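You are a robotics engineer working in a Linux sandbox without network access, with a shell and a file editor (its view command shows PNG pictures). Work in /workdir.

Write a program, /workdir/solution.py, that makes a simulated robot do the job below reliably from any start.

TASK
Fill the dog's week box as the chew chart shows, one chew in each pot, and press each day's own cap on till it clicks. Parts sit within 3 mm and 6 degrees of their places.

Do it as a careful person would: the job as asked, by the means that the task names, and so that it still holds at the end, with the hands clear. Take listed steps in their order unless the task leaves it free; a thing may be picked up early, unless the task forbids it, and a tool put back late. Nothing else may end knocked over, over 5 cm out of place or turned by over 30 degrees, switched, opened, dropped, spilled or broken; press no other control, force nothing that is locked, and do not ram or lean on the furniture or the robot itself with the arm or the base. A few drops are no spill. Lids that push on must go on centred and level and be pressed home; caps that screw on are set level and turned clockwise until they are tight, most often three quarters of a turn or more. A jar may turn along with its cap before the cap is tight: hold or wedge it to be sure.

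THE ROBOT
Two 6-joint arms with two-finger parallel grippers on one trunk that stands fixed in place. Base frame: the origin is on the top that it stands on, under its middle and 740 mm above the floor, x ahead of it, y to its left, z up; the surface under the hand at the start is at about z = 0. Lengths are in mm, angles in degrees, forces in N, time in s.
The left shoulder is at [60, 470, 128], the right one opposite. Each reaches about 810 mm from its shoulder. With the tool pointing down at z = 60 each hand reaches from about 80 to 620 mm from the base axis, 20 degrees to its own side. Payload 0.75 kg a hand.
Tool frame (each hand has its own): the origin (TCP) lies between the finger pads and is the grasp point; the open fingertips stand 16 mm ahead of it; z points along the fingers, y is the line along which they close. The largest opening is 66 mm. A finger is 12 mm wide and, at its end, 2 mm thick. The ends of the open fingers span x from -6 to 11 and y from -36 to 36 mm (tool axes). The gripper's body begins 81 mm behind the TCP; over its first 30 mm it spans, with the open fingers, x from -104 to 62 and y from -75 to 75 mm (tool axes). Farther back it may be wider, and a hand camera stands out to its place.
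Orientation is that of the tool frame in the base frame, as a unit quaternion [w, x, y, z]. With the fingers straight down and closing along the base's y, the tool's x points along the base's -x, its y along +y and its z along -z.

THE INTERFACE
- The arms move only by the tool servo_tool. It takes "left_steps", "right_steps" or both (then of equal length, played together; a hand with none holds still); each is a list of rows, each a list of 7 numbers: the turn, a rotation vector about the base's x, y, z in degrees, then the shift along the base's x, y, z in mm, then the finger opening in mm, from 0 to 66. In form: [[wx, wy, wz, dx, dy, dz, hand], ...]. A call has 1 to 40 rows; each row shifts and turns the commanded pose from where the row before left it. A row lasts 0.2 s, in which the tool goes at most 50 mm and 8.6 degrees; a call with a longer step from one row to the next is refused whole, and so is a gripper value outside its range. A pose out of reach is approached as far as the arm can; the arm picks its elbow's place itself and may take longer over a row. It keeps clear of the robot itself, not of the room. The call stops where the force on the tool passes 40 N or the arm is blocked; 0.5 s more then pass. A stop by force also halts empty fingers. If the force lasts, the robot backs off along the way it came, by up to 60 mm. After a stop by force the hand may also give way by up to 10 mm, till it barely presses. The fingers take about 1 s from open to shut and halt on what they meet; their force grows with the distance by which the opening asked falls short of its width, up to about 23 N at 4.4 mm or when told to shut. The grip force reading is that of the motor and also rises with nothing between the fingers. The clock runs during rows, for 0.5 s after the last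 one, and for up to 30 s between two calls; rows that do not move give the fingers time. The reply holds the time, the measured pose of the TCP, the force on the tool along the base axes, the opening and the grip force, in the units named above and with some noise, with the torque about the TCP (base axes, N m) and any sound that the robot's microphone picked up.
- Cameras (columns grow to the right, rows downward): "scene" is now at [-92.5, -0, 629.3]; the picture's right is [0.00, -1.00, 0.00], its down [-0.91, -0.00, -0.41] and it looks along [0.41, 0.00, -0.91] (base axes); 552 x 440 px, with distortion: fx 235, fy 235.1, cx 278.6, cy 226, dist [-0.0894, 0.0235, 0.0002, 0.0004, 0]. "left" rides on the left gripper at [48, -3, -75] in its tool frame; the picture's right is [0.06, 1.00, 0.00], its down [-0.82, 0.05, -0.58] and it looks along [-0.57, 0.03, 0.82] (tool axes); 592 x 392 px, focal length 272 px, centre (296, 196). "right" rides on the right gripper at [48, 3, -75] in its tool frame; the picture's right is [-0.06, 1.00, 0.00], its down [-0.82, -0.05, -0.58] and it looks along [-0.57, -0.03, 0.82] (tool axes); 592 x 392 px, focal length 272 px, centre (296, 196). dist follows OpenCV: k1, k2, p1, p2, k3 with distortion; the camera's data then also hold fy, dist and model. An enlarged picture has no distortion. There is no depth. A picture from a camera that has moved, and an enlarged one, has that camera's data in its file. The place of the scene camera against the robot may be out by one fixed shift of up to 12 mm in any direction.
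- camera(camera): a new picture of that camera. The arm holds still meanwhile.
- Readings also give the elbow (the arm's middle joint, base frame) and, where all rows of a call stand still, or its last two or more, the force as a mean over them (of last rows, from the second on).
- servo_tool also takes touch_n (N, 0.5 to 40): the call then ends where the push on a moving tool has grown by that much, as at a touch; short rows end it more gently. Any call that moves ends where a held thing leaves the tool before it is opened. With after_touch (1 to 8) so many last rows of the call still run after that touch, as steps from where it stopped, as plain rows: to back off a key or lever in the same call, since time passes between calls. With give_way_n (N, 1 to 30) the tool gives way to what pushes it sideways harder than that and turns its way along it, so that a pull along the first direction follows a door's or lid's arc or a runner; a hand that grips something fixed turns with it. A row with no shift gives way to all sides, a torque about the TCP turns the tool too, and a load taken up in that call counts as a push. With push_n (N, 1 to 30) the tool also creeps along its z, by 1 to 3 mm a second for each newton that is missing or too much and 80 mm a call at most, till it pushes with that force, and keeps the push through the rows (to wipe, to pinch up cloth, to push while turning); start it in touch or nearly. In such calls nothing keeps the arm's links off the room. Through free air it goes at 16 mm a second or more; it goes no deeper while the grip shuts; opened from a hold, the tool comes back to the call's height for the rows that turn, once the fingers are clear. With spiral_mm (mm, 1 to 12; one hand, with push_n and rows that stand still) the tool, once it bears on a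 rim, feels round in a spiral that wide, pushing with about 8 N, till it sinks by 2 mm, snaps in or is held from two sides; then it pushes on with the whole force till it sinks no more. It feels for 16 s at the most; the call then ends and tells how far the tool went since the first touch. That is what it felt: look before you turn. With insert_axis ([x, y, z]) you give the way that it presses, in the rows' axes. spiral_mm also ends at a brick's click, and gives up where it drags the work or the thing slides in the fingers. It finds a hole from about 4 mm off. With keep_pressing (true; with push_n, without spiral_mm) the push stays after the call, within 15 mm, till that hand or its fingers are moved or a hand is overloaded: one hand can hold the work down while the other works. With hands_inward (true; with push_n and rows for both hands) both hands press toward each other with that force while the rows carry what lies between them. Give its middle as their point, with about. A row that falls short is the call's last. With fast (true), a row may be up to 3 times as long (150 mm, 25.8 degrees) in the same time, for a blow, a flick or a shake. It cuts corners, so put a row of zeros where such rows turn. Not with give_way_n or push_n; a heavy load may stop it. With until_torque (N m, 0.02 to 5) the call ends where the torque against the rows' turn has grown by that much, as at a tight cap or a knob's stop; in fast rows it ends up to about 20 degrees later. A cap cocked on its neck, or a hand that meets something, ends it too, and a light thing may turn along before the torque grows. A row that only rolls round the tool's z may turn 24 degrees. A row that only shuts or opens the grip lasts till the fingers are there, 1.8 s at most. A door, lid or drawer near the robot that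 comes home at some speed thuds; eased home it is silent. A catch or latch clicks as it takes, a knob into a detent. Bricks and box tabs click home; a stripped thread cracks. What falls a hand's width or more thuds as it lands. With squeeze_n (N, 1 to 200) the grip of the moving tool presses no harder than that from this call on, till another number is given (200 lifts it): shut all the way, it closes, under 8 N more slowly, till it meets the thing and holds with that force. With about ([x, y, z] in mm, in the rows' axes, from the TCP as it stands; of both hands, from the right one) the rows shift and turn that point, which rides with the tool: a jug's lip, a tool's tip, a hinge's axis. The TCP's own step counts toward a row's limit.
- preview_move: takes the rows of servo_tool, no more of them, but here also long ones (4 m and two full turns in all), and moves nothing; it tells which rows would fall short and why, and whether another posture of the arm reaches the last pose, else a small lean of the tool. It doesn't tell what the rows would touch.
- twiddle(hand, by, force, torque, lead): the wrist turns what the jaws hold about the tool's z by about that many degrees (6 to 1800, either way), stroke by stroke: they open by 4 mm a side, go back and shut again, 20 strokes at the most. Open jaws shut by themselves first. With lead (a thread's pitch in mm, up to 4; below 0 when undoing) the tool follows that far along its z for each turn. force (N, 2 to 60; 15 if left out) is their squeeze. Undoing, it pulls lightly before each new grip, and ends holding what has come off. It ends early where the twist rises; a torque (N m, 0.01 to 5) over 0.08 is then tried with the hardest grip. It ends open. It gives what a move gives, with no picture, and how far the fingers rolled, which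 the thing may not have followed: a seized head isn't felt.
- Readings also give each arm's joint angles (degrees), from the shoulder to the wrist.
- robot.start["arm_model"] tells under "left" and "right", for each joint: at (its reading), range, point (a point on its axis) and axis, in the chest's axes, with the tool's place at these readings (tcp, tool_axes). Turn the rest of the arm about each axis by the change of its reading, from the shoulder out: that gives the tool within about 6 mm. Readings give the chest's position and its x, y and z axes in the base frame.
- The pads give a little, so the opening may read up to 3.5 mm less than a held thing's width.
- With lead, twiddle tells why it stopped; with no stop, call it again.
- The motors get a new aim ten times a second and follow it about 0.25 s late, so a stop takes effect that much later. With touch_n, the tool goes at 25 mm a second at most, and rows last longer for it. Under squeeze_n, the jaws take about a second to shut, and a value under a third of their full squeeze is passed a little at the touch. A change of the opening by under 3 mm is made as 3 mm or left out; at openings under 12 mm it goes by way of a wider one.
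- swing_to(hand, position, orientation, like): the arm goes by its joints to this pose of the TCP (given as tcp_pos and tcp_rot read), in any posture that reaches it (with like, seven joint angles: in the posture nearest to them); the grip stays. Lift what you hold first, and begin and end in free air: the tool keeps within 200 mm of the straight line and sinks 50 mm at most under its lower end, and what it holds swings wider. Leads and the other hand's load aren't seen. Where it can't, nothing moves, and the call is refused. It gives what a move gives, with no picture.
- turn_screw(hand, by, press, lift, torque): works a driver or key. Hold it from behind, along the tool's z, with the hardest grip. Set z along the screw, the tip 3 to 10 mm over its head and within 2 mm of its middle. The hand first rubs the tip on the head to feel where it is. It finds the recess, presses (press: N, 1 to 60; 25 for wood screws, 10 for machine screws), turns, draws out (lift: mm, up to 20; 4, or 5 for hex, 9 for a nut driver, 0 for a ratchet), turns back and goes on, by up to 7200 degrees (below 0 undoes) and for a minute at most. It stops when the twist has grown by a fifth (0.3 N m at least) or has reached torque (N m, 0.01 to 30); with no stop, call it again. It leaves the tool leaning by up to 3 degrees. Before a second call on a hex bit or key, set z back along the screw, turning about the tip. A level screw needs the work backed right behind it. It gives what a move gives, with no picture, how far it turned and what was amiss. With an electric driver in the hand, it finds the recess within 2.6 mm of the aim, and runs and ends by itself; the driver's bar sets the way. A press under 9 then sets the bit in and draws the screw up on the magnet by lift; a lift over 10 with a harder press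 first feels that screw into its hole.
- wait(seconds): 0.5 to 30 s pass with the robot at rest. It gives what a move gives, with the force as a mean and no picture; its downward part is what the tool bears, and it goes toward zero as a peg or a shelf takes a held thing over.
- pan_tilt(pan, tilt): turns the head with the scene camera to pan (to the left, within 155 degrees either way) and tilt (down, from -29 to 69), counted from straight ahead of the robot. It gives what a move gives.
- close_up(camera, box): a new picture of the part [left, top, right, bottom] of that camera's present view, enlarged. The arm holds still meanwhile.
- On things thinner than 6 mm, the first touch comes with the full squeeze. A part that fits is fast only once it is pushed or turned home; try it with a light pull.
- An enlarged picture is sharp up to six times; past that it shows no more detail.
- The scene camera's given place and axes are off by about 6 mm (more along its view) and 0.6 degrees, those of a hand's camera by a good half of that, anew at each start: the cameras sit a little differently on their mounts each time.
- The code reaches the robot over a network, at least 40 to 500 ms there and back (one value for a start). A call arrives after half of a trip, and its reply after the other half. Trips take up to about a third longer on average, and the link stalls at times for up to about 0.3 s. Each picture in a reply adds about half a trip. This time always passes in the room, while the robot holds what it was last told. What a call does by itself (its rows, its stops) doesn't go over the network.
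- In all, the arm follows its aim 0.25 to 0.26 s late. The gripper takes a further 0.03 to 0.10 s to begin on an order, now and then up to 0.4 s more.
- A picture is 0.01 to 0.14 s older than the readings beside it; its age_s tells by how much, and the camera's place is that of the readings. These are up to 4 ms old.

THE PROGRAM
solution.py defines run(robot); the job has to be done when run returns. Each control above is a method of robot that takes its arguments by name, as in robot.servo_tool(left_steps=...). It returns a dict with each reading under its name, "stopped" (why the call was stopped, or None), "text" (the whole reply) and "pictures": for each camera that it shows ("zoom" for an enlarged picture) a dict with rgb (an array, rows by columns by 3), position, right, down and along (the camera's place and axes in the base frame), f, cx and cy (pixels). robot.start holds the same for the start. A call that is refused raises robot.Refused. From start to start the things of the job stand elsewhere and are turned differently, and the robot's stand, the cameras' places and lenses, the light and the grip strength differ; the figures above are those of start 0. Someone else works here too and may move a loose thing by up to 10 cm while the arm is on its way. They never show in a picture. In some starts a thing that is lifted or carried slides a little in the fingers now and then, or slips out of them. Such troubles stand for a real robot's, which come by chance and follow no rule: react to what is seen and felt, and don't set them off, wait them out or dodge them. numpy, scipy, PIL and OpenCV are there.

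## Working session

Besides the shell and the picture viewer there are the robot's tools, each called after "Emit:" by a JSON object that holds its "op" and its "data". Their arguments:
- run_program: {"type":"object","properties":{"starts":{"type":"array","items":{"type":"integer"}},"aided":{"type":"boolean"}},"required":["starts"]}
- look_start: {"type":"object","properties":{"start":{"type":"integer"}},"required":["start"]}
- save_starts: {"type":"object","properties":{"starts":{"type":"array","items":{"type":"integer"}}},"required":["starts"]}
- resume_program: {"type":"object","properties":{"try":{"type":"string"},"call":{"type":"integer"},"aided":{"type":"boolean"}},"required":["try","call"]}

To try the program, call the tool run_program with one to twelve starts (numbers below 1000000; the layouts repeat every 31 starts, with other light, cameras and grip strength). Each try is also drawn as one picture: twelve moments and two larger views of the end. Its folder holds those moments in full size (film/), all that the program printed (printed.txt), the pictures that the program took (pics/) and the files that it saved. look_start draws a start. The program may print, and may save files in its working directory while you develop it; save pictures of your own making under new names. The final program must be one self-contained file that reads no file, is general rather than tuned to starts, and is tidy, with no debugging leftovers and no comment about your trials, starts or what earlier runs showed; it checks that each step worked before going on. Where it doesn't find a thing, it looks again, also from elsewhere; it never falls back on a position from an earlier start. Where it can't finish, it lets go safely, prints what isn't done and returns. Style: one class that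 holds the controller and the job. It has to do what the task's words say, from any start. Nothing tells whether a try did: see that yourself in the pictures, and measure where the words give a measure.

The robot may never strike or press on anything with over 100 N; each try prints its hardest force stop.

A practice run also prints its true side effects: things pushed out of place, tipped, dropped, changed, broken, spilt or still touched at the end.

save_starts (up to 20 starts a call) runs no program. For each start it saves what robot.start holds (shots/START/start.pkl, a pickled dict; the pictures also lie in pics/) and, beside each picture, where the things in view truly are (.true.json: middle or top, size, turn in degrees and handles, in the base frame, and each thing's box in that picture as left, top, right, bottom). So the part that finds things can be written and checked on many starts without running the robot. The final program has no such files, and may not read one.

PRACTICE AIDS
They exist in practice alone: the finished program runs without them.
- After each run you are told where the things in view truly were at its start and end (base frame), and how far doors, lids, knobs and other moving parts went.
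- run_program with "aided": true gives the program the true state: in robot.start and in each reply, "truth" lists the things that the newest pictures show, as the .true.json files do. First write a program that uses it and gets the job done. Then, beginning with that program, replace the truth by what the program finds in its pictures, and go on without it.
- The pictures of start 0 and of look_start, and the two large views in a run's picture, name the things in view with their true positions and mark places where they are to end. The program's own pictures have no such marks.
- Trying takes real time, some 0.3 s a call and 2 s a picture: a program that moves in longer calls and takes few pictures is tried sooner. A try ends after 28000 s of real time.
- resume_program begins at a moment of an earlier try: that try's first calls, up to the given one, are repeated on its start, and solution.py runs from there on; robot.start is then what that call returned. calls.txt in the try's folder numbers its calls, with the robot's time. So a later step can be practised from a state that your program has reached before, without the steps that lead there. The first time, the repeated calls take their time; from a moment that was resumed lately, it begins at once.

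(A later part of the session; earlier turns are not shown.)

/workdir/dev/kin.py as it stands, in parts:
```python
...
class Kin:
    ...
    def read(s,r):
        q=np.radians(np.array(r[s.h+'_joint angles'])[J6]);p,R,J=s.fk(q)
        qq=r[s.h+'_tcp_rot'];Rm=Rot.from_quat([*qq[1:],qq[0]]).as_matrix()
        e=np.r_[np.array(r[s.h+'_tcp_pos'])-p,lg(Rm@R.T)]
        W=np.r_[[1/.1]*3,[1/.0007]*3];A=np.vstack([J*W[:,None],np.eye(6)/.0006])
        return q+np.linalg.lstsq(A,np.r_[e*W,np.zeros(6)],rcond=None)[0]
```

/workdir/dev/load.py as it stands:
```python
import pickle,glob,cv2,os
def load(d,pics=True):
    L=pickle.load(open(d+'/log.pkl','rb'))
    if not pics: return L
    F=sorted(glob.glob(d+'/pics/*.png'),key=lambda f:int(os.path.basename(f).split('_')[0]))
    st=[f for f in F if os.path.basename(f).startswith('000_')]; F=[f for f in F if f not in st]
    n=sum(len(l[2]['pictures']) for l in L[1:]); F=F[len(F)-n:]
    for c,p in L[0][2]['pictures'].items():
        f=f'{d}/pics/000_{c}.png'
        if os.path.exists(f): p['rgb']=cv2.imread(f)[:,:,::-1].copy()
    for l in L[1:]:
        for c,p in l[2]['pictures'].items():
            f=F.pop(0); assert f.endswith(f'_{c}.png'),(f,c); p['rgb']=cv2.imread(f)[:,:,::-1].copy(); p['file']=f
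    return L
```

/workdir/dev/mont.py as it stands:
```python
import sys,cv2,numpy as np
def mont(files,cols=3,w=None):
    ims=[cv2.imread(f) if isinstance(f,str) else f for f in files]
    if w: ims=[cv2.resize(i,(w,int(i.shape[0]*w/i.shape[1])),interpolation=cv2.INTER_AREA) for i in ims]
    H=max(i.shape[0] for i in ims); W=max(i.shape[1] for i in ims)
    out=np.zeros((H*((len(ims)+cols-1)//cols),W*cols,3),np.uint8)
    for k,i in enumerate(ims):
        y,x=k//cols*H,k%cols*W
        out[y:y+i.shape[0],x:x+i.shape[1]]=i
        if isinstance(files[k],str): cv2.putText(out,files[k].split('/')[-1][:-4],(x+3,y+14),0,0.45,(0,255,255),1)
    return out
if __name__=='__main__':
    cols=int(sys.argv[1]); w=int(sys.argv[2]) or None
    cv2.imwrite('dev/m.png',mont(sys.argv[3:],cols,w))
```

```bash
cd /workdir
mkdir -p src; cat > src/a_geom.py <<'E'
"""Fill the dog's week box as the chew chart shows and press each day's cap on.

Lengths are in mm, angles in radians and poses are 4 x 4 matrices. The world frame is the robot's
base frame with the table top at z = 0.
"""
import itertools
from types import SimpleNamespace

import cv2
import numpy as np
from scipy.ndimage import gaussian_filter1d, uniform_filter1d
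from scipy.spatial.transform import Rotation

DEG = np.pi / 180
DAYS = ("sunday", "monday", "tuesday", "wednesday", "thursday", "friday", "saturday")
CHEWS = ("flea", "joint", "skin")

# The week box in its own frame: x runs from Sunday to Saturday, the labels lie toward -y.
POT_PITCH, POT_Y, POT_RADIUS, POT_BORE, POT_TOP = 46.0, 11.3, 18.0, 15.0, 36.0
BOARD_HALF, BOARD_TOP, LABEL_Y = (170.0, 42.5), 14.4, -26.75
CAP_RADIUS, CAP_HEIGHT, CAP_SEAT = 21.5, 16.0, 22.5
CHEW_HEIGHT, DISH_FLOOR = 16.0, 4.0
FINGERTIP = 16.0

# Colours in white light.
COLOURS = {
    "grey": (128, 128, 128), "mat": (56, 72, 65), "wood": (160, 112, 54),
    "sunday": (185, 32, 34), "monday": (215, 110, 28), "tuesday": (215, 185, 35), "wednesday": (55, 150, 52),
    "thursday": (30, 145, 148), "friday": (34, 78, 190), "saturday": (105, 50, 160),
    "flea": (135, 30, 30), "joint": (70, 38, 24), "skin": (80, 115, 35),
}


# ---------------------------------------------------------------- poses and the arm's geometry

def rot(vector):
    return cv2.Rodrigues(np.array(vector, float))[0]


def rot_y(angle):
    c, s = np.cos(angle), np.sin(angle)
    return np.array([[c, 0, s], [0, 1, 0], [-s, 0, c]])


def rot_z(angle):
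    c, s = np.cos(angle), np.sin(angle)
    return np.array([[c, -s, 0], [s, c, 0], [0, 0, 1]])


def turn_of(axes):
    return Rotation.from_matrix(axes).as_rotvec()


def wrap(angle, period=2 * np.pi):
    return (angle + period / 2) % period - period / 2


def pose(axes=np.eye(3), place=(0, 0, 0)):
    matrix = np.eye(4)
    matrix[:3, :3], matrix[:3, 3] = axes, place
    return matrix


def inv(matrix):
    return pose(matrix[:3, :3].T, -matrix[:3, :3].T @ matrix[:3, 3])


def apply(matrix, points):
    return np.asarray(points) @ matrix[:3, :3].T + matrix[:3, 3]


def small_pose(step):
    """The pose of a step (shift, rotation vector)."""
    return pose(rot(step[3:]), step[:3])


def step_of(matrix):
    return np.r_[matrix[:3, 3], turn_of(matrix[:3, :3])]


def tool_axes(yaw, lean=0.0):
    """Fingers down, the camera looking toward yaw, leaning that way about the closing line."""
    return rot_z(yaw) @ rot_y(np.pi - lean)


def forward(arm, q):
    axes = rot_z(q[0]) @ rot_y(q[1])
    place = arm.shoulder + arm.links[0] * axes[:, 2]
    axes = axes @ rot_y(q[2])
    place = place + arm.links[1] * axes[:, 2]
    axes = axes @ rot_z(q[3]) @ rot_y(q[4]) @ rot_z(q[5])
    return pose(axes, place + arm.links[2] * axes[:, 2])


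def inverse(arm, tool):
    """Waist, shoulder, elbow, forearm roll, wrist and tool roll; out of reach, the elbow is straight."""
    upper, fore, hand = arm.links
    wrist = tool[:3, 3] - hand * tool[:3, 2] - arm.shoulder
    bend = np.arccos(np.clip((wrist @ wrist - upper ** 2 - fore ** 2) / (2 * upper * fore), -1, 1))
    waist = np.arctan2(wrist[1], wrist[0])
    shoulder = np.arctan2(np.hypot(*wrist[:2]), wrist[2]) - np.arctan2(fore * np.sin(bend), upper + fore * np.cos(bend))
    rest = (rot_z(waist) @ rot_y(shoulder + bend)).T @ tool[:3, :3]
    return np.array([waist, shoulder, bend, np.arctan2(rest[1, 2], rest[0, 2]),
                     np.arccos(np.clip(rest[2, 2], -1, 1)), np.arctan2(rest[2, 1], -rest[2, 0])])


E
cat > src/b_vision.py <<'E'
# ---------------------------------------------------------------- shapes

def ring(radius, z, sides=48, middle=(0, 0)):
    angles = np.arange(sides) * 2 * np.pi / sides
    return np.c_[middle[0] + radius * np.cos(angles), middle[1] + radius * np.sin(angles), np.full(sides, z)]


def rounded(half, corner, z, middle=(0, 0)):
    """The border of a level rectangle with rounded corners."""
    arc = ring(corner, z, 24) @ rot_z(np.pi / 24).T
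    arc[:, :2] += np.sign(arc[:, :2]) * (np.array(half) - corner) + middle
    return arc


def pot_middle(day, z=POT_TOP):
    return np.array([(day - 3) * POT_PITCH, POT_Y, z])


def cap_shape():
    """A cap with the middle of its lower edge at the origin."""
    return np.vstack([ring(CAP_RADIUS, 0), ring(CAP_RADIUS, CAP_HEIGHT - 1.5), ring(CAP_RADIUS - 1.5, CAP_HEIGHT)])


def chew_shape(kind):
    """A chew with the middle of its foot at the origin."""
    def level(z, inset):
        if kind == "flea":
            return rounded((8 - inset, 8 - inset), 2.5 - inset, z)
        return ring(9 - inset, z) if kind == "joint" else ring(9.6 - inset, z, 6)
    return np.vstack([level(0, 1), level(1, 0), level(CHEW_HEIGHT - 1, 0), level(CHEW_HEIGHT, 1)])


def finger_shape(side, opening):
    corners = np.array([(5.8, 0, 16), (-4.8, 0, 16), (5.8, 2.4, 16), (-4.8, 2.4, 16),
                        (17.1, 5.6, -40), (17.1, 27.3, -40), (-28.2, 6.3, -49), (-28.2, 27.3, -49)])
    return (corners + (0, opening / 2, 0)) * (1, side, 1)


def box_parts(eye, capped=()):
    """The week box as convex (points, colour) parts, those first that are covered when seen from eye."""
    board = [rounded((BOARD_HALF[0] - inset, BOARD_HALF[1] - inset), 4 - inset, z)
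             for z, inset in ((0, 2), (2, 0), (BOARD_TOP - 2.4, 0), (BOARD_TOP - 1, 0.6), (BOARD_TOP - 0.4, 2))]
    sides = [(x, y, z) for x in np.linspace(-160, 160, 9) for y in (-BOARD_HALF[1], BOARD_HALF[1]) for z in (2, 12)]
    parts = [(np.vstack(board + [sides]), "wood")]
    parts += [(rounded((20, 10), 5, BOARD_TOP, (pot_middle(day)[0], LABEL_Y)), DAYS[day]) for day in range(7)]
    for day in sorted(range(7), key=lambda day: -abs(pot_middle(day)[0] - eye[0])):
        levels = ((POT_RADIUS, BOARD_TOP - 0.4), (POT_RADIUS, POT_TOP - 0.7), (POT_RADIUS - 0.7, POT_TOP))
        parts.append((np.vstack([ring(r, z, 48, pot_middle(day)) for r, z in levels]), "grey"))
        if day in capped:
            parts.append((cap_shape() + pot_middle(day, CAP_SEAT), DAYS[day]))
    return parts


# ---------------------------------------------------------------- pictures

def tint(rgb):
    """A colour without its brightness, so that shadows do not change it."""
    rgb = np.asarray(rgb, np.float32)
    red, green, blue = rgb[..., 0], rgb[..., 1], rgb[..., 2]
    total = red + green + blue + 10
    return np.stack([(red - green) / total, (red + green - 2 * blue) / (1.73 * total)], -1)


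def likeness(tints, colour):
    """From 0 to 1; paleness may differ more than hue."""
    wanted = tint(COLOURS[colour])
    strength = np.hypot(*wanted)
    along = wanted / strength if strength else np.array([1, 0], np.float32)
    paler = (tints @ along - strength) / (0.04 + 0.22 * strength)
    aside = (tints[..., 1] * along[0] - tints[..., 0] * along[1]) / (0.04 + 0.07 * strength)
    return np.exp(-(paler ** 2 + aside ** 2) / 2)


def white_balance(picture):
    """Channel gains that give the mat, the commonest green in the picture, its colour in white light."""
    pixels = cv2.blur(picture["rgb"].astype(np.float32), (5, 5))[::3, ::3].reshape(-1, 3)
    pixels = pixels[(pixels[:, 1] > 40) & (pixels[:, 1] < 115) & (pixels[:, 1] > 1.1 * pixels[:, 0])]
    tints, middle = tint(pixels), tint(COLOURS["mat"])
    for spread in (0.06, 0.04, 0.025, 0.02, 0.02):
        weights = np.exp(-((tints - middle) ** 2).sum(1) / (2 * spread ** 2))
        middle = weights @ tints / weights.sum()
    gains = np.array(COLOURS["mat"]) / (weights @ pixels)
    return (gains / gains.mean()).astype(np.float32)


def make_view(picture, gains):
    left, _, right = np.linalg.svd(np.c_[picture["right"], picture["down"], picture["along"]])
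    rgb = picture["rgb"] * gains
    return SimpleNamespace(rgb=rgb, tints=tint(cv2.GaussianBlur(rgb, (0, 0), 0.8)), f=picture["f"],
                           centre=np.array([picture["cx"], picture["cy"]]) - 0.5,
                           size=np.array(rgb.shape[1::-1]), pose=pose(left @ right, picture["position"]))


def project(view, points):
    """Pixels of points that are given in the camera's frame."""
    return points[..., :2] / np.maximum(points[..., 2:], 1) * view.f + view.centre


def on_level(view, pixels, z):
    """World points at height z that are seen at these pixels."""
    pixels = np.asarray(pixels, float)
    rays = np.concatenate([(pixels - view.centre) / view.f, np.ones_like(pixels[..., :1])], -1) @ view.pose[:3, :3].T
    return view.pose[:3, 3] + rays * (z - view.pose[2, 3]) / np.minimum(rays[..., 2:], -1e-3)


def sample(image, pixels, outside=0.0):
    pixels = np.asarray(pixels, np.float32)
    return cv2.remap(image, pixels[..., 0], pixels[..., 1], cv2.INTER_LINEAR, borderValue=(outside,) * 4)


def silhouette(view, points):
    """Those of the points (camera frame) that make up the outline, clockwise, and their pixels."""
    points = points[points[:, 2] > 12]
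    if len(points) < 3:
        return points[:0], np.zeros((0, 2))
    pixels = project(view, points)
    order = cv2.convexHull(pixels.astype(np.float32), returnPoints=False).ravel()
    return points[order], pixels[order]


def paint(view, shapes):
    """For each pixel the number of the last shape (camera frame) that covers it, else -1."""
    owner = np.full(view.size[::-1], -1, np.int16)
    for number, points in enumerate(shapes):
        pixels = silhouette(view, points)[1]
        if len(pixels) > 2:
            cv2.fillConvexPoly(owner, np.round(pixels * 4).astype(np.int32), number, shift=2)
    return owner


def visible_border(view, parts, placing, covers, spacing):
    """Points (parts' frame) on the visible borders between colours, their outward normals and parts."""
    shapes = [apply(placing, points) for points, _ in parts]
    owner = paint(view, shapes + list(covers))
    colours = np.array([colour for _, colour in parts] + [""] * (len(covers) + 1))
    found = [(np.zeros((0, 3)), np.zeros((0, 2)), np.zeros(0, int))]
    for number, shape in enumerate(shapes):
        corners, pixels = silhouette(view, shape)
        if len(corners) < 3:
            continue
        sides = np.roll(pixels, -1, 0) - pixels
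        lengths = np.hypot(*sides.T) + 1e-9
        marks = np.arange(0, lengths.sum(), spacing)
        side = np.minimum(np.searchsorted(np.cumsum(lengths), marks), len(sides) - 1)
        share = (1 - (np.cumsum(lengths)[side] - marks) / lengths[side])[:, None]
        first, second = corners[side], np.roll(corners, -1, 0)[side]
        share = share * first[:, 2:] / (share * first[:, 2:] + (1 - share) * second[:, 2:])
        points = first + share * (second - first)
        normals = sides[side][:, ::-1] * (1, -1) / lengths[side, None]
        at = project(view, points)
        keep = ((at > 5) & (at < view.size - 6)).all(1)
        points, normals, at = points[keep], normals[keep], at[keep]
        within, beyond = (owner[tuple(np.round(at + reach * normals).astype(int).T[::-1])] for reach in (-2.5, 3.5))
        keep = (within == number) & (beyond < number) & (colours[beyond] != colours[number])
        found.append((points[keep], normals[keep], np.full(keep.sum(), number)))
    points, normals, numbers = (np.concatenate(column) for column in zip(*found))
    return apply(inv(placing), points), normals, numbers


def find_edges(view, pixels, normals, colours, reach):
    """How far along each normal its colour ends, and how clearly (0 to 1)."""
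    band = 7
    offsets = np.arange(-2 * reach - band, 2 * reach + band + 1) / 2
    lines = pixels[:, None] + offsets[:, None] * normals[:, None]
    across = normals[:, None, ::-1] * (1, -1)
    rgb = sum(sample(view.rgb, lines + side * across) for side in (-1, 0, 1)) / 3
    tints = tint(gaussian_filter1d(rgb, 1.0, axis=1))
    like = np.zeros(tints.shape[:2], np.float32)
    for colour in set(colours):
        like[colours == colour] = likeness(tints[colours == colour], colour)
    like = uniform_filter1d(like, band, axis=1)
    drop = like[:, :-band - 1] - like[:, band + 1:]
    places = offsets[(band + 1) // 2:-(band + 1) // 2]
    best = (drop * np.exp(-(places / reach) ** 2 / 2)).argmax(1)
    rows = np.arange(len(best))
    slope = np.linalg.norm(gaussian_filter1d(rgb, 1.6, axis=1, order=1), axis=2)
    near = np.abs(offsets - places[best, None]) <= 2
    peak = np.clip((slope * near).argmax(1), 1, len(offsets) - 2)
    before, top, after = slope[rows, peak - 1], slope[rows, peak], slope[rows, peak + 1]
    between = np.clip((before - after) / np.minimum(2 * (before - 2 * top + after), -1e-6), -1, 1)
    return offsets[peak] + between / 2, drop[rows, best] * ((top >= before) & (top >= after))


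def fit_outline(view, parts, placing, spread, covers=(), reaches=(10, 6, 4, 3), spacing=4.0):
    """Move the parts from their placing in the camera's frame till their outlines lie on colour borders.

    spread is the covariance of the step from the given placing, in the parts' frame. The result holds the
    new placing, what the picture alone tells about such a step (weight) and the share of the outline found.
    """
    colours = np.array([colour for _, colour in parts])
    first, prior = placing, np.linalg.inv(spread)
    for reach in reaches:
        points, normals, numbers = visible_border(view, parts, placing, covers, spacing)
        if len(points) < 12:
            return SimpleNamespace(placing=first, weight=np.zeros((6, 6)), share=0.0, count=0, shares={})
        pixels = project(view, apply(placing, points))
        offsets, clarity = find_edges(view, pixels, normals, colours[numbers], reach)
        edges = pixels + offsets[:, None] * normals
        for scale in (reach / 1.5, reach / 2.5, reach / 4, reach / 5):
            seen = apply(placing, points)
            misses = ((edges - project(view, seen)) * normals).sum(1)
            pull = np.c_[normals, -(normals * seen[:, :2]).sum(1) / seen[:, 2]] * view.f / seen[:, 2:]
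            pull = pull @ placing[:3, :3]
            slopes = np.c_[pull, np.cross(points, pull)]
            trust = np.clip(2.5 * clarity - 0.4, 0, 1) / (1 + (misses / scale) ** 2) ** 2
            weight = (slopes.T * trust) @ slopes / 2.5
            step = np.linalg.solve(weight + prior, slopes.T @ (trust * misses) / 2.5 - prior @ step_of(inv(first) @ placing))
            placing = placing @ small_pose(step)
    found = (clarity > 0.25) & (np.abs(misses) < 1.2 + view.f / 1200)
    shares = {number: (found[numbers == number].sum(), (numbers == number).sum()) for number in set(numbers)}
    return SimpleNamespace(placing=placing, weight=weight, share=found.mean(), count=found.sum(), shares=shares,
                           dbg=(points, edges, found, misses, numbers))


def colour_probes(view, parts, placing, covers=(), count=500):
    """Points (parts' frame) spread over what is visible of the parts, each with its colour."""
    points, normals, numbers = visible_border(view, parts, placing, covers, 3.0)
    seen = apply(placing, points)
    seen[:, :2] -= 2.0 * normals
    pick = slice(None, None, max(1, len(points) // count))
    return apply(inv(placing), seen)[pick], np.array([colour for _, colour in parts])[numbers][pick]


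def best_shift(view, parts, placing, covers, reach, turns=(0.0,), stride=3.0):
    """The placing, shifted and turned in the parts' xy plane, at which the picture has their colours."""
    points, colours = colour_probes(view, parts, placing, covers)
    if len(points) < 12:
        return placing
    eye = inv(placing)[:3, 3]
    pivot = points[np.argsort(np.linalg.norm(points - eye, axis=1))[len(points) // 3]]
    line = np.arange(-reach, reach + 0.1, stride)
    shifts = np.array([(x, y, 0) for x in line for y in line])
    maps = {colour: cv2.GaussianBlur(likeness(view.tints, colour).astype(np.float32), (0, 0), 1.5) for colour in set(colours)}
    best = (-1, placing)
    for turn in turns:
        turned = placing @ pose(rot_z(turn), pivot - rot_z(turn) @ pivot)
        pixels = project(view, apply(turned, points[None] + shifts[:, None]))
        scores = sum(sample(maps[colour], pixels[:, colours == colour], 0.2).sum(1) * (1 if colour in DAYS else 0.5)
                     for colour in maps)
        if scores.max() > best[0]:
            best = (scores.max(), turned @ pose(place=shifts[scores.argmax()]))
    return best[1]


E
cat > dev/lib.py <<'E'
import glob
exec(''.join(open(f).read() for f in sorted(glob.glob('/workdir/src/[ab]_*.py'))))
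from load import load
from mont import mont
np.set_printoptions(linewidth=200,suppress=True,precision=2)
def read_pose(r,name): return pose(Rotation.from_quat(np.roll(r[name+'_tcp_rot'],-1)).as_matrix(),r[name+'_tcp_pos'])
def draw(view,fit,k=1):
    im=np.clip(view.rgb[:,:,::-1]*1.3,0,255).astype(np.uint8).copy()
    if k!=1: im=cv2.resize(im,None,fx=k,fy=k)
    if hasattr(fit,'dbg'):
        for u,ok in zip(project(view,apply(fit.placing,fit.dbg[0])),fit.dbg[2]): cv2.circle(im,tuple(np.round(((u+.5)*k-.5)*16).astype(int)),18,(0,255,0) if ok else (255,0,255),-1,cv2.LINE_AA,4)
    return im
E
cat > dev/t_box.py <<'E'
from lib import *
import time,pickle
ims=[];data={};cols={}
for s in (3,7,19,24,26,29):
    L=load(f'runs/007_start{s}');B=[t for t in L[4][2]['truth'] if t['name']=='week box'][0];box=pose(rot_z(B['yaw']*DEG),[*B['centre'][:2],0])
    G={h:white_balance(L[0][2]['pictures'][h]) for h in('left','right')};print(s,G)
    for n,k,r,tag in L[1:]:
        if n=='servo_tool': last=r
        if not r['pictures']: continue
        h=k['camera']
        if h=='scene': continue
        v=make_view(list(r['pictures'].values())[0],G[h]);tool=read_pose(last,h)
        if tag=='fingers':
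            M=inv(v.pose)@tool;f=fit_outline(v,[(finger_shape(x,last[h+'_gripper_width']),'grey') for x in(-1,1)],M,np.diag([3,3,3,.005,.005,.005])**2,reaches=(30,20,10,5,3,3))
            mount=inv(f.placing);print(h,'mount',mount[:3,3]-inv(M)[:3,3],round(f.share,2));im0=draw(v,f)
            if s in(19,29) and h=='right':ims.append(im0)
        if tag.startswith('box'):
            cov=[apply(inv(mount),finger_shape(x,last[h+'_gripper_width']-1)) for x in(-1,1)];t=time.time()
            M=inv(v.pose)@box;parts=box_parts(inv(M)[:3,3])
            if tag!='box_z':
                M=best_shift(v,parts,M,cov,24,np.array([-2,0,2])*DEG)
                f=fit_outline(v,parts,M,np.diag([10,10,10,.05,.05,.05])**2,cov);f0=f
                data.setdefault((s,h),[]).append((tool,v.pose,box@inv(f.placing),f.weight,f.placing,last))
            else:
                f=fit_outline(v,parts,f0.placing,np.diag([10,10,10,.05,.05,.05])**2,cov,(6,4,3))
                e=box@inv(f0.placing)@inv(mount);ez=box@inv(f.placing)@inv(mount)
                if s in(19,29): print('   ',round(f0.share,2),round(f.share,2),'true-read',e[:3,3]-tool[:3,3],turn_of(e[:3,:3]@tool[:3,:3].T)/DEG,'zoom-plain',ez[:3,3]-e[:3,3],turn_of(ez[:3,:3]@e[:3,:3].T)/DEG,round(time.time()-t,2))
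                if s in(19,29) and len(data[s,h])==7 and h=='right': ims+=[imp,draw(v,f)]
                P,C=colour_probes(v,parts,f.placing,cov);rgb=sample(v.rgb,project(v,apply(f.placing,P))[None])[0]
                for c in set(C): cols.setdefault(c,[]).append(np.median(rgb[C==c],0))
            imp=draw(v,f)
for c,x in cols.items(): x=np.array(x);print(c,np.median(x,0).round(),tint(COLOURS[c]),np.median(tint(x),0),np.percentile(tint(x),[10,90],axis=0).T.ravel())
pickle.dump(data,open('dev/boxdata.pkl','wb'));cv2.imwrite('dev/m.png',mont(ims,3))
E
python3 dev/t_box.py
```

```text
3 {'left': array([0.99, 1.01, 0.99], dtype=float32), 'right': array([1.04, 1.  , 0.95], dtype=float32)}
left mount [-1.07  1.45 -4.35] 0.57
right mount [-2.24  0.45 -2.9 ] 0.62
7 {'left': array([0.97, 1.01, 1.02], dtype=float32), 'right': array([0.98, 1.01, 1.01], dtype=float32)}
left mount [-3.94  2.34 -3.45] 0.44
right mount [-3.34 -1.49  3.71] 0.58
19 {'left': array([0.99, 1.02, 0.99], dtype=float32), 'right': array([1.  , 1.03, 0.97], dtype=float32)}
left mount [-4.83  1.99 -1.47] 0.37
    0.82 0.75 true-read [1.05 8.82 2.11] [2.05 0.09 2.22] zoom-plain [ 0.28 -1.35 -0.56] [1.21 0.57 0.02] 0.03
    0.87 0.77 true-read [ 1.91  9.33 -3.54] [1.79 0.76 1.95] zoom-plain [ 0.13 -0.66  0.03] [ 0.12  0.04 -0.05] 0.05
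    0.89 0.74 true-read [1.11 8.   1.54] [2.09 0.12 2.26] zoom-plain [ 0.1   0.43 -1.36] [-0.29  0.27  0.07] 0.05
    0.85 0.74 true-read [1.34 8.42 1.83] [ 2.18 -0.04  2.23] zoom-plain [ 0.3   0.04 -1.68] [-0.32  0.4   0.05] 0.05
    0.9 0.79 true-read [1.72 8.39 0.98] [2.13 0.15 2.17] zoom-plain [-0.05  0.26 -1.14] [-0.34  0.14  0.08] 0.05
    0.81 0.77 true-read [ 2.58  9.19 -0.29] [1.81 0.16 2.27] zoom-plain [-0.11 -0.12 -0.02] [ 0.02 -0.05 -0.07] 0.05
    0.77 0.76 true-read [-2.38  8.18  0.35] [1.54 0.3  2.25] zoom-plain [ 0.56 -0.   -0.09] [0.17 0.29 0.06] 0.04
    0.74 0.6 true-read [2.22 7.98 0.89] [1.91 0.37 1.96] zoom-plain [-0.24 -0.41 -1.03] [-0.13  0.24  0.07] 0.05
    0.87 0.67 true-read [-0.75  7.56  1.14] [2.08 0.63 2.2 ] zoom-plain [-0.48 -0.04 -0.4 ] [ 0.   -0.17  0.2 ] 0.05
right mount [-1.14  0.62 -0.77] 0.79
    0.41 0.67 true-read [2.2  1.76 6.34] [-2.75  2.29 -1.31] zoom-plain [-0.59 -4.95 -0.82] [ 5.57 -0.09 -1.98] 0.04
    0.82 0.76 true-read [-1.38 -3.82  5.79] [ 2.78  2.76 -2.27] zoom-plain [ 0.26 -0.12 -1.15] [0.36 0.19 0.02] 0.04
    0.83 0.74 true-read [-1.21 -4.24  6.  ] [ 2.37  3.34 -1.69] zoom-plain [-0.11  0.34 -0.63] [ 0.23 -0.01 -0.  ] 0.05
    0.84 0.74 true-read [-1.77 -3.64  5.27] [ 2.64  3.02 -2.19] zoom-plain [-0.13 -0.36 -0.98] [ 0.41  0.09 -0.04] 0.05
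    0.86 0.73 true-read [-1.4  -3.67  5.88] [ 2.31  3.4  -1.57] zoom-plain [-0.21 -0.73 -1.15] [ 0.57  0.01 -0.05] 0.04
    0.78 0.72 true-read [ 2.01 -3.56  5.75] [ 2.92  2.26 -3.15] zoom-plain [ 0.11 -0.25 -0.  ] [0.18 0.07 0.01] 0.05
    0.83 0.84 true-read [-0.83 -2.95  4.84] [ 2.81  2.72 -2.45] zoom-plain [-0.42  0.25  0.24] [-0.18 -0.25  0.08] 0.04
    0.82 0.79 true-read [-0.57 -3.17  4.54] [ 2.79  2.95 -2.46] zoom-plain [-0.15 -0.05 -0.22] [ 0.21 -0.04 -0.04] 0.04
    0.78 0.71 true-read [ 1.37 -4.72  5.91] [ 2.49  3.14 -2.66] zoom-plain [-0.24  0.21 -0.58] [ 0.28 -0.08 -0.04] 0.05
24 {'left': array([1.02, 1.03, 0.94], dtype=float32), 'right': array([1.03, 1.02, 0.94], dtype=float32)}
left mount [-3.15 -0.32 -5.15] 0.53
right mount [-7.14 -0.81  2.14] 0.81
26 {'left': array([0.98, 1.  , 1.02], dtype=float32), 'right': array([0.96, 1.  , 1.04], dtype=float32)}
left mount [-2.93  1.74 -5.08] 0.5
right mount [-3.07  0.52 -1.41] 0.6
29 {'left': array([0.96, 1.03, 1.02], dtype=float32), 'right': array([1.02, 1.01, 0.97], dtype=float32)}
left mount [ 2.3   3.79 -6.74] 0.48
    0.77 0.72 true-read [-3.17  1.92 -4.11] [0.06 0.95 2.84] zoom-plain [ 0.1  -0.88 -0.1 ] [1.03 0.26 0.09] 0.04
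    0.79 0.68 true-read [-2.4   1.64 -3.39] [0.13 1.11 2.55] zoom-plain [-0.28  0.4  -1.19] [-0.5   0.    0.05] 0.05
    0.79 0.74 true-read [-1.97  2.13 -3.74] [0.02 1.05 2.56] zoom-plain [-0.3  -0.16 -0.52] [-0.26 -0.19 -0.04] 0.05
    0.8 0.72 true-read [-0.56  0.18 -3.81] [-0.18  1.72  2.46] zoom-plain [-0.24 -0.05 -0.32] [-0.19 -0.08 -0.02] 0.05
    0.8 0.74 true-read [-1.62  1.22 -3.77] [-0.13  1.37  2.5 ] zoom-plain [-0.53  0.24 -0.59] [-0.33 -0.21 -0.  ] 0.05
    0.75 0.58 true-read [-2.61  1.18 -3.39] [-0.01  1.36  2.74] zoom-plain [-0.22 -0.52 -1.34] [-0.31 -0.02 -0.01] 0.04
    0.81 0.65 true-read [-2.21  0.72 -3.82] [-0.03  0.99  2.55] zoom-plain [ 0.06  0.03 -0.35] [-0.08  0.07  0.11] 0.05
    0.78 0.66 true-read [-1.38  3.16 -3.86] [0.1  1.18 2.38] zoom-plain [-0.24  0.26 -0.14] [-0.2  -0.02  0.07] 0.05
    0.74 0.67 true-read [-3.42  1.63 -3.63] [0.02 1.08 2.6 ] zoom-plain [-0.09  0.03 -0.55] [-0.19  0.21  0.02] 0.04
right mount [-3.13 -4.14 -0.01] 0.84
    0.78 0.75 true-read [-1.65  7.64 -1.94] [ 0.47 -4.99  2.92] zoom-plain [-0.24  0.02 -0.12] [ 0.32 -0.08  0.09] 0.04
    0.84 0.79 true-read [-3.84  5.88 -3.01] [-0.12 -5.36  1.81] zoom-plain [-0.16  0.31 -1.11] [ 0.18  0.12 -0.03] 0.05
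    0.79 0.74 true-read [-4.22  7.62 -2.98] [ 0.78 -5.01  2.07] zoom-plain [-0.23 -0.    0.1 ] [ 0.13 -0.15 -0.01] 0.05
    0.79 0.76 true-read [-4.15  8.19 -2.15] [ 1.07 -5.    1.91] zoom-plain [-0.31  0.09  0.29] [-0.04 -0.27  0.11] 0.05
    0.78 0.81 true-read [-1.22  2.18 -4.03] [-1.26 -4.81  2.56] zoom-plain [-0.25 -0.11 -0.04] [ 0.1  -0.15  0.03] 0.05
    0.82 0.67 true-read [-5.66  7.2  -4.35] [ 1.13 -4.77  1.44] zoom-plain [-0.37  0.42  0.4 ] [-0.47 -0.34  0.13] 0.04
    0.85 0.77 true-read [ 1.33  6.34 -1.57] [-0.09 -4.54  3.01] zoom-plain [-0.25 -0.37  0.27] [ 0.02 -0.09  0.01] 0.04
    0.88 0.88 true-read [-10.16   9.88   1.64] [ 1.7  -4.01  2.53] zoom-plain [-0.29  0.09  0.21] [-0.02 -0.22 -0.07] 0.04
    0.78 0.71 true-read [-3.21  4.67 -3.66] [-0.53 -4.96  2.45] zoom-plain [-0.3  -0.12  0.11] [ 0.16 -0.25  0.05] 0.05
wood [102.  82.  49.] [0.14 0.28] [0.08 0.19] [0.05 0.11 0.16 0.22]
saturday [ 69.  45. 111.] [ 0.17 -0.29] [ 0.1  -0.27] [ 0.09  0.11 -0.28 -0.24]
friday [ 34.  64. 137.] [-0.14 -0.5 ] [-0.12 -0.41] [-0.14 -0.11 -0.43 -0.39]
grey [167. 174. 171.] [0. 0.] [-0.01 -0.  ] [-0.02 -0.01 -0.01  0.01]
thursday [ 34.  97. 101.] [-0.35 -0.21] [-0.26 -0.17] [-0.28 -0.25 -0.18 -0.16]
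sunday [130.  37.  35.] [0.59 0.33] [0.44 0.26] [0.39 0.48 0.23 0.29]
monday [162.  83.  38.] [0.29 0.43] [0.27 0.34] [0.25 0.29 0.32 0.36]
wednesday [43. 92. 41.] [-0.36  0.22] [-0.26  0.16] [-0.27 -0.25  0.15  0.18]
tuesday [174. 155.  48.] [0.07 0.43] [0.05 0.34] [0.04 0.07 0.33 0.36]
```

```bash
cd /workdir && ls . dev src && cat src/a_geom.py
```

```text
.:
dev
pics
runs
shots
solution.py
src
start0

dev:
base.py
boxdata.pkl
core0.py
exp1.py
fr.py
fr2.py
g1.py
geo.py
kin.py
lib.py
load.py
m.png
mont.py
ov0.png
ov1.png
ov2.png
ov3.png
overview.py
rec.py
t_box.py
v1.py

src:
a_geom.py
b_vision.py
"""Fill the dog's week box as the chew chart shows and press each day's cap on.

Lengths are in mm, angles in radians and poses are 4 x 4 matrices. The world frame is the robot's
base frame with the table top at z = 0.
"""
import itertools
from types import SimpleNamespace

import cv2
import numpy as np
from scipy.ndimage import gaussian_filter1d, uniform_filter1d
from scipy.spatial.transform import Rotation

DEG = np.pi / 180
DAYS = ("sunday", "monday", "tuesday", "wednesday", "thursday", "friday", "saturday")
CHEWS = ("flea", "joint", "skin")

# The week box in its own frame: x runs from Sunday to Saturday, the labels lie toward -y.
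POT_PITCH, POT_Y, POT_RADIUS, POT_BORE, POT_TOP = 46.0, 11.3, 18.0, 15.0, 36.0
BOARD_HALF, BOARD_TOP, LABEL_Y = (170.0, 42.5), 14.4, -26.75
CAP_RADIUS, CAP_HEIGHT, CAP_SEAT = 21.5, 16.0, 22.5
CHEW_HEIGHT, DISH_FLOOR = 16.0, 4.0
FINGERTIP = 16.0

# Colours in white light.
COLOURS = {
    "grey": (128, 128, 128), "mat": (56, 72, 65), "wood": (160, 112, 54),
    "sunday": (185, 32, 34), "monday": (215, 110, 28), "tuesday": (215, 185, 35), "wednesday": (55, 150, 52),
    "thursday": (30, 145, 148), "friday": (34, 78, 190), "saturday": (105, 50, 160),
    "flea": (135, 30, 30), "joint": (70, 38, 24), "skin": (80, 115, 35),
}


# ---------------------------------------------------------------- poses and the arm's geometry

def rot(vector):
    return cv2.Rodrigues(np.array(vector, float))[0]


def rot_y(angle):
    c, s = np.cos(angle), np.sin(angle)
    return np.array([[c, 0, s], [0, 1, 0], [-s, 0, c]])


def rot_z(angle):
    c, s = np.cos(angle), np.sin(angle)
    return np.array([[c, -s, 0], [s, c, 0], [0, 0, 1]])


def turn_of(axes):
    return Rotation.from_matrix(axes).as_rotvec()


def wrap(angle, period=2 * np.pi):
    return (angle + period / 2) % period - period / 2


def pose(axes=np.eye(3), place=(0, 0, 0)):
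    matrix = np.eye(4)
    matrix[:3, :3], matrix[:3, 3] = axes, place
    return matrix


def inv(matrix):
    return pose(matrix[:3, :3].T, -matrix[:3, :3].T @ matrix[:3, 3])


def apply(matrix, points):
    return np.asarray(points) @ matrix[:3, :3].T + matrix[:3, 3]


def small_pose(step):
    """The pose of a step (shift, rotation vector)."""
    return pose(rot(step[3:]), step[:3])


def step_of(matrix):
    return np.r_[matrix[:3, 3], turn_of(matrix[:3, :3])]


def tool_axes(yaw, lean=0.0):
    """Fingers down, the camera looking toward yaw, leaning that way about the closing line."""
    return rot_z(yaw) @ rot_y(np.pi - lean)


def forward(arm, q):
    axes = rot_z(q[0]) @ rot_y(q[1])
    place = arm.shoulder + arm.links[0] * axes[:, 2]
    axes = axes @ rot_y(q[2])
    place = place + arm.links[1] * axes[:, 2]
    axes = axes @ rot_z(q[3]) @ rot_y(q[4]) @ rot_z(q[5])
    return pose(axes, place + arm.links[2] * axes[:, 2])


def inverse(arm, tool):
    """Waist, shoulder, elbow, forearm roll, wrist and tool roll; out of reach, the elbow is straight."""
    upper, fore, hand = arm.links
    wrist = tool[:3, 3] - hand * tool[:3, 2] - arm.shoulder
    bend = np.arccos(np.clip((wrist @ wrist - upper ** 2 - fore ** 2) / (2 * upper * fore), -1, 1))
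    waist = np.arctan2(wrist[1], wrist[0])
    shoulder = np.arctan2(np.hypot(*wrist[:2]), wrist[2]) - np.arctan2(fore * np.sin(bend), upper + fore * np.cos(bend))
    rest = (rot_z(waist) @ rot_y(shoulder + bend)).T @ tool[:3, :3]
    return np.array([waist, shoulder, bend, np.arctan2(rest[1, 2], rest[0, 2]),
                     np.arccos(np.clip(rest[2, 2], -1, 1)), np.arctan2(rest[2, 1], -rest[2, 0])])
```

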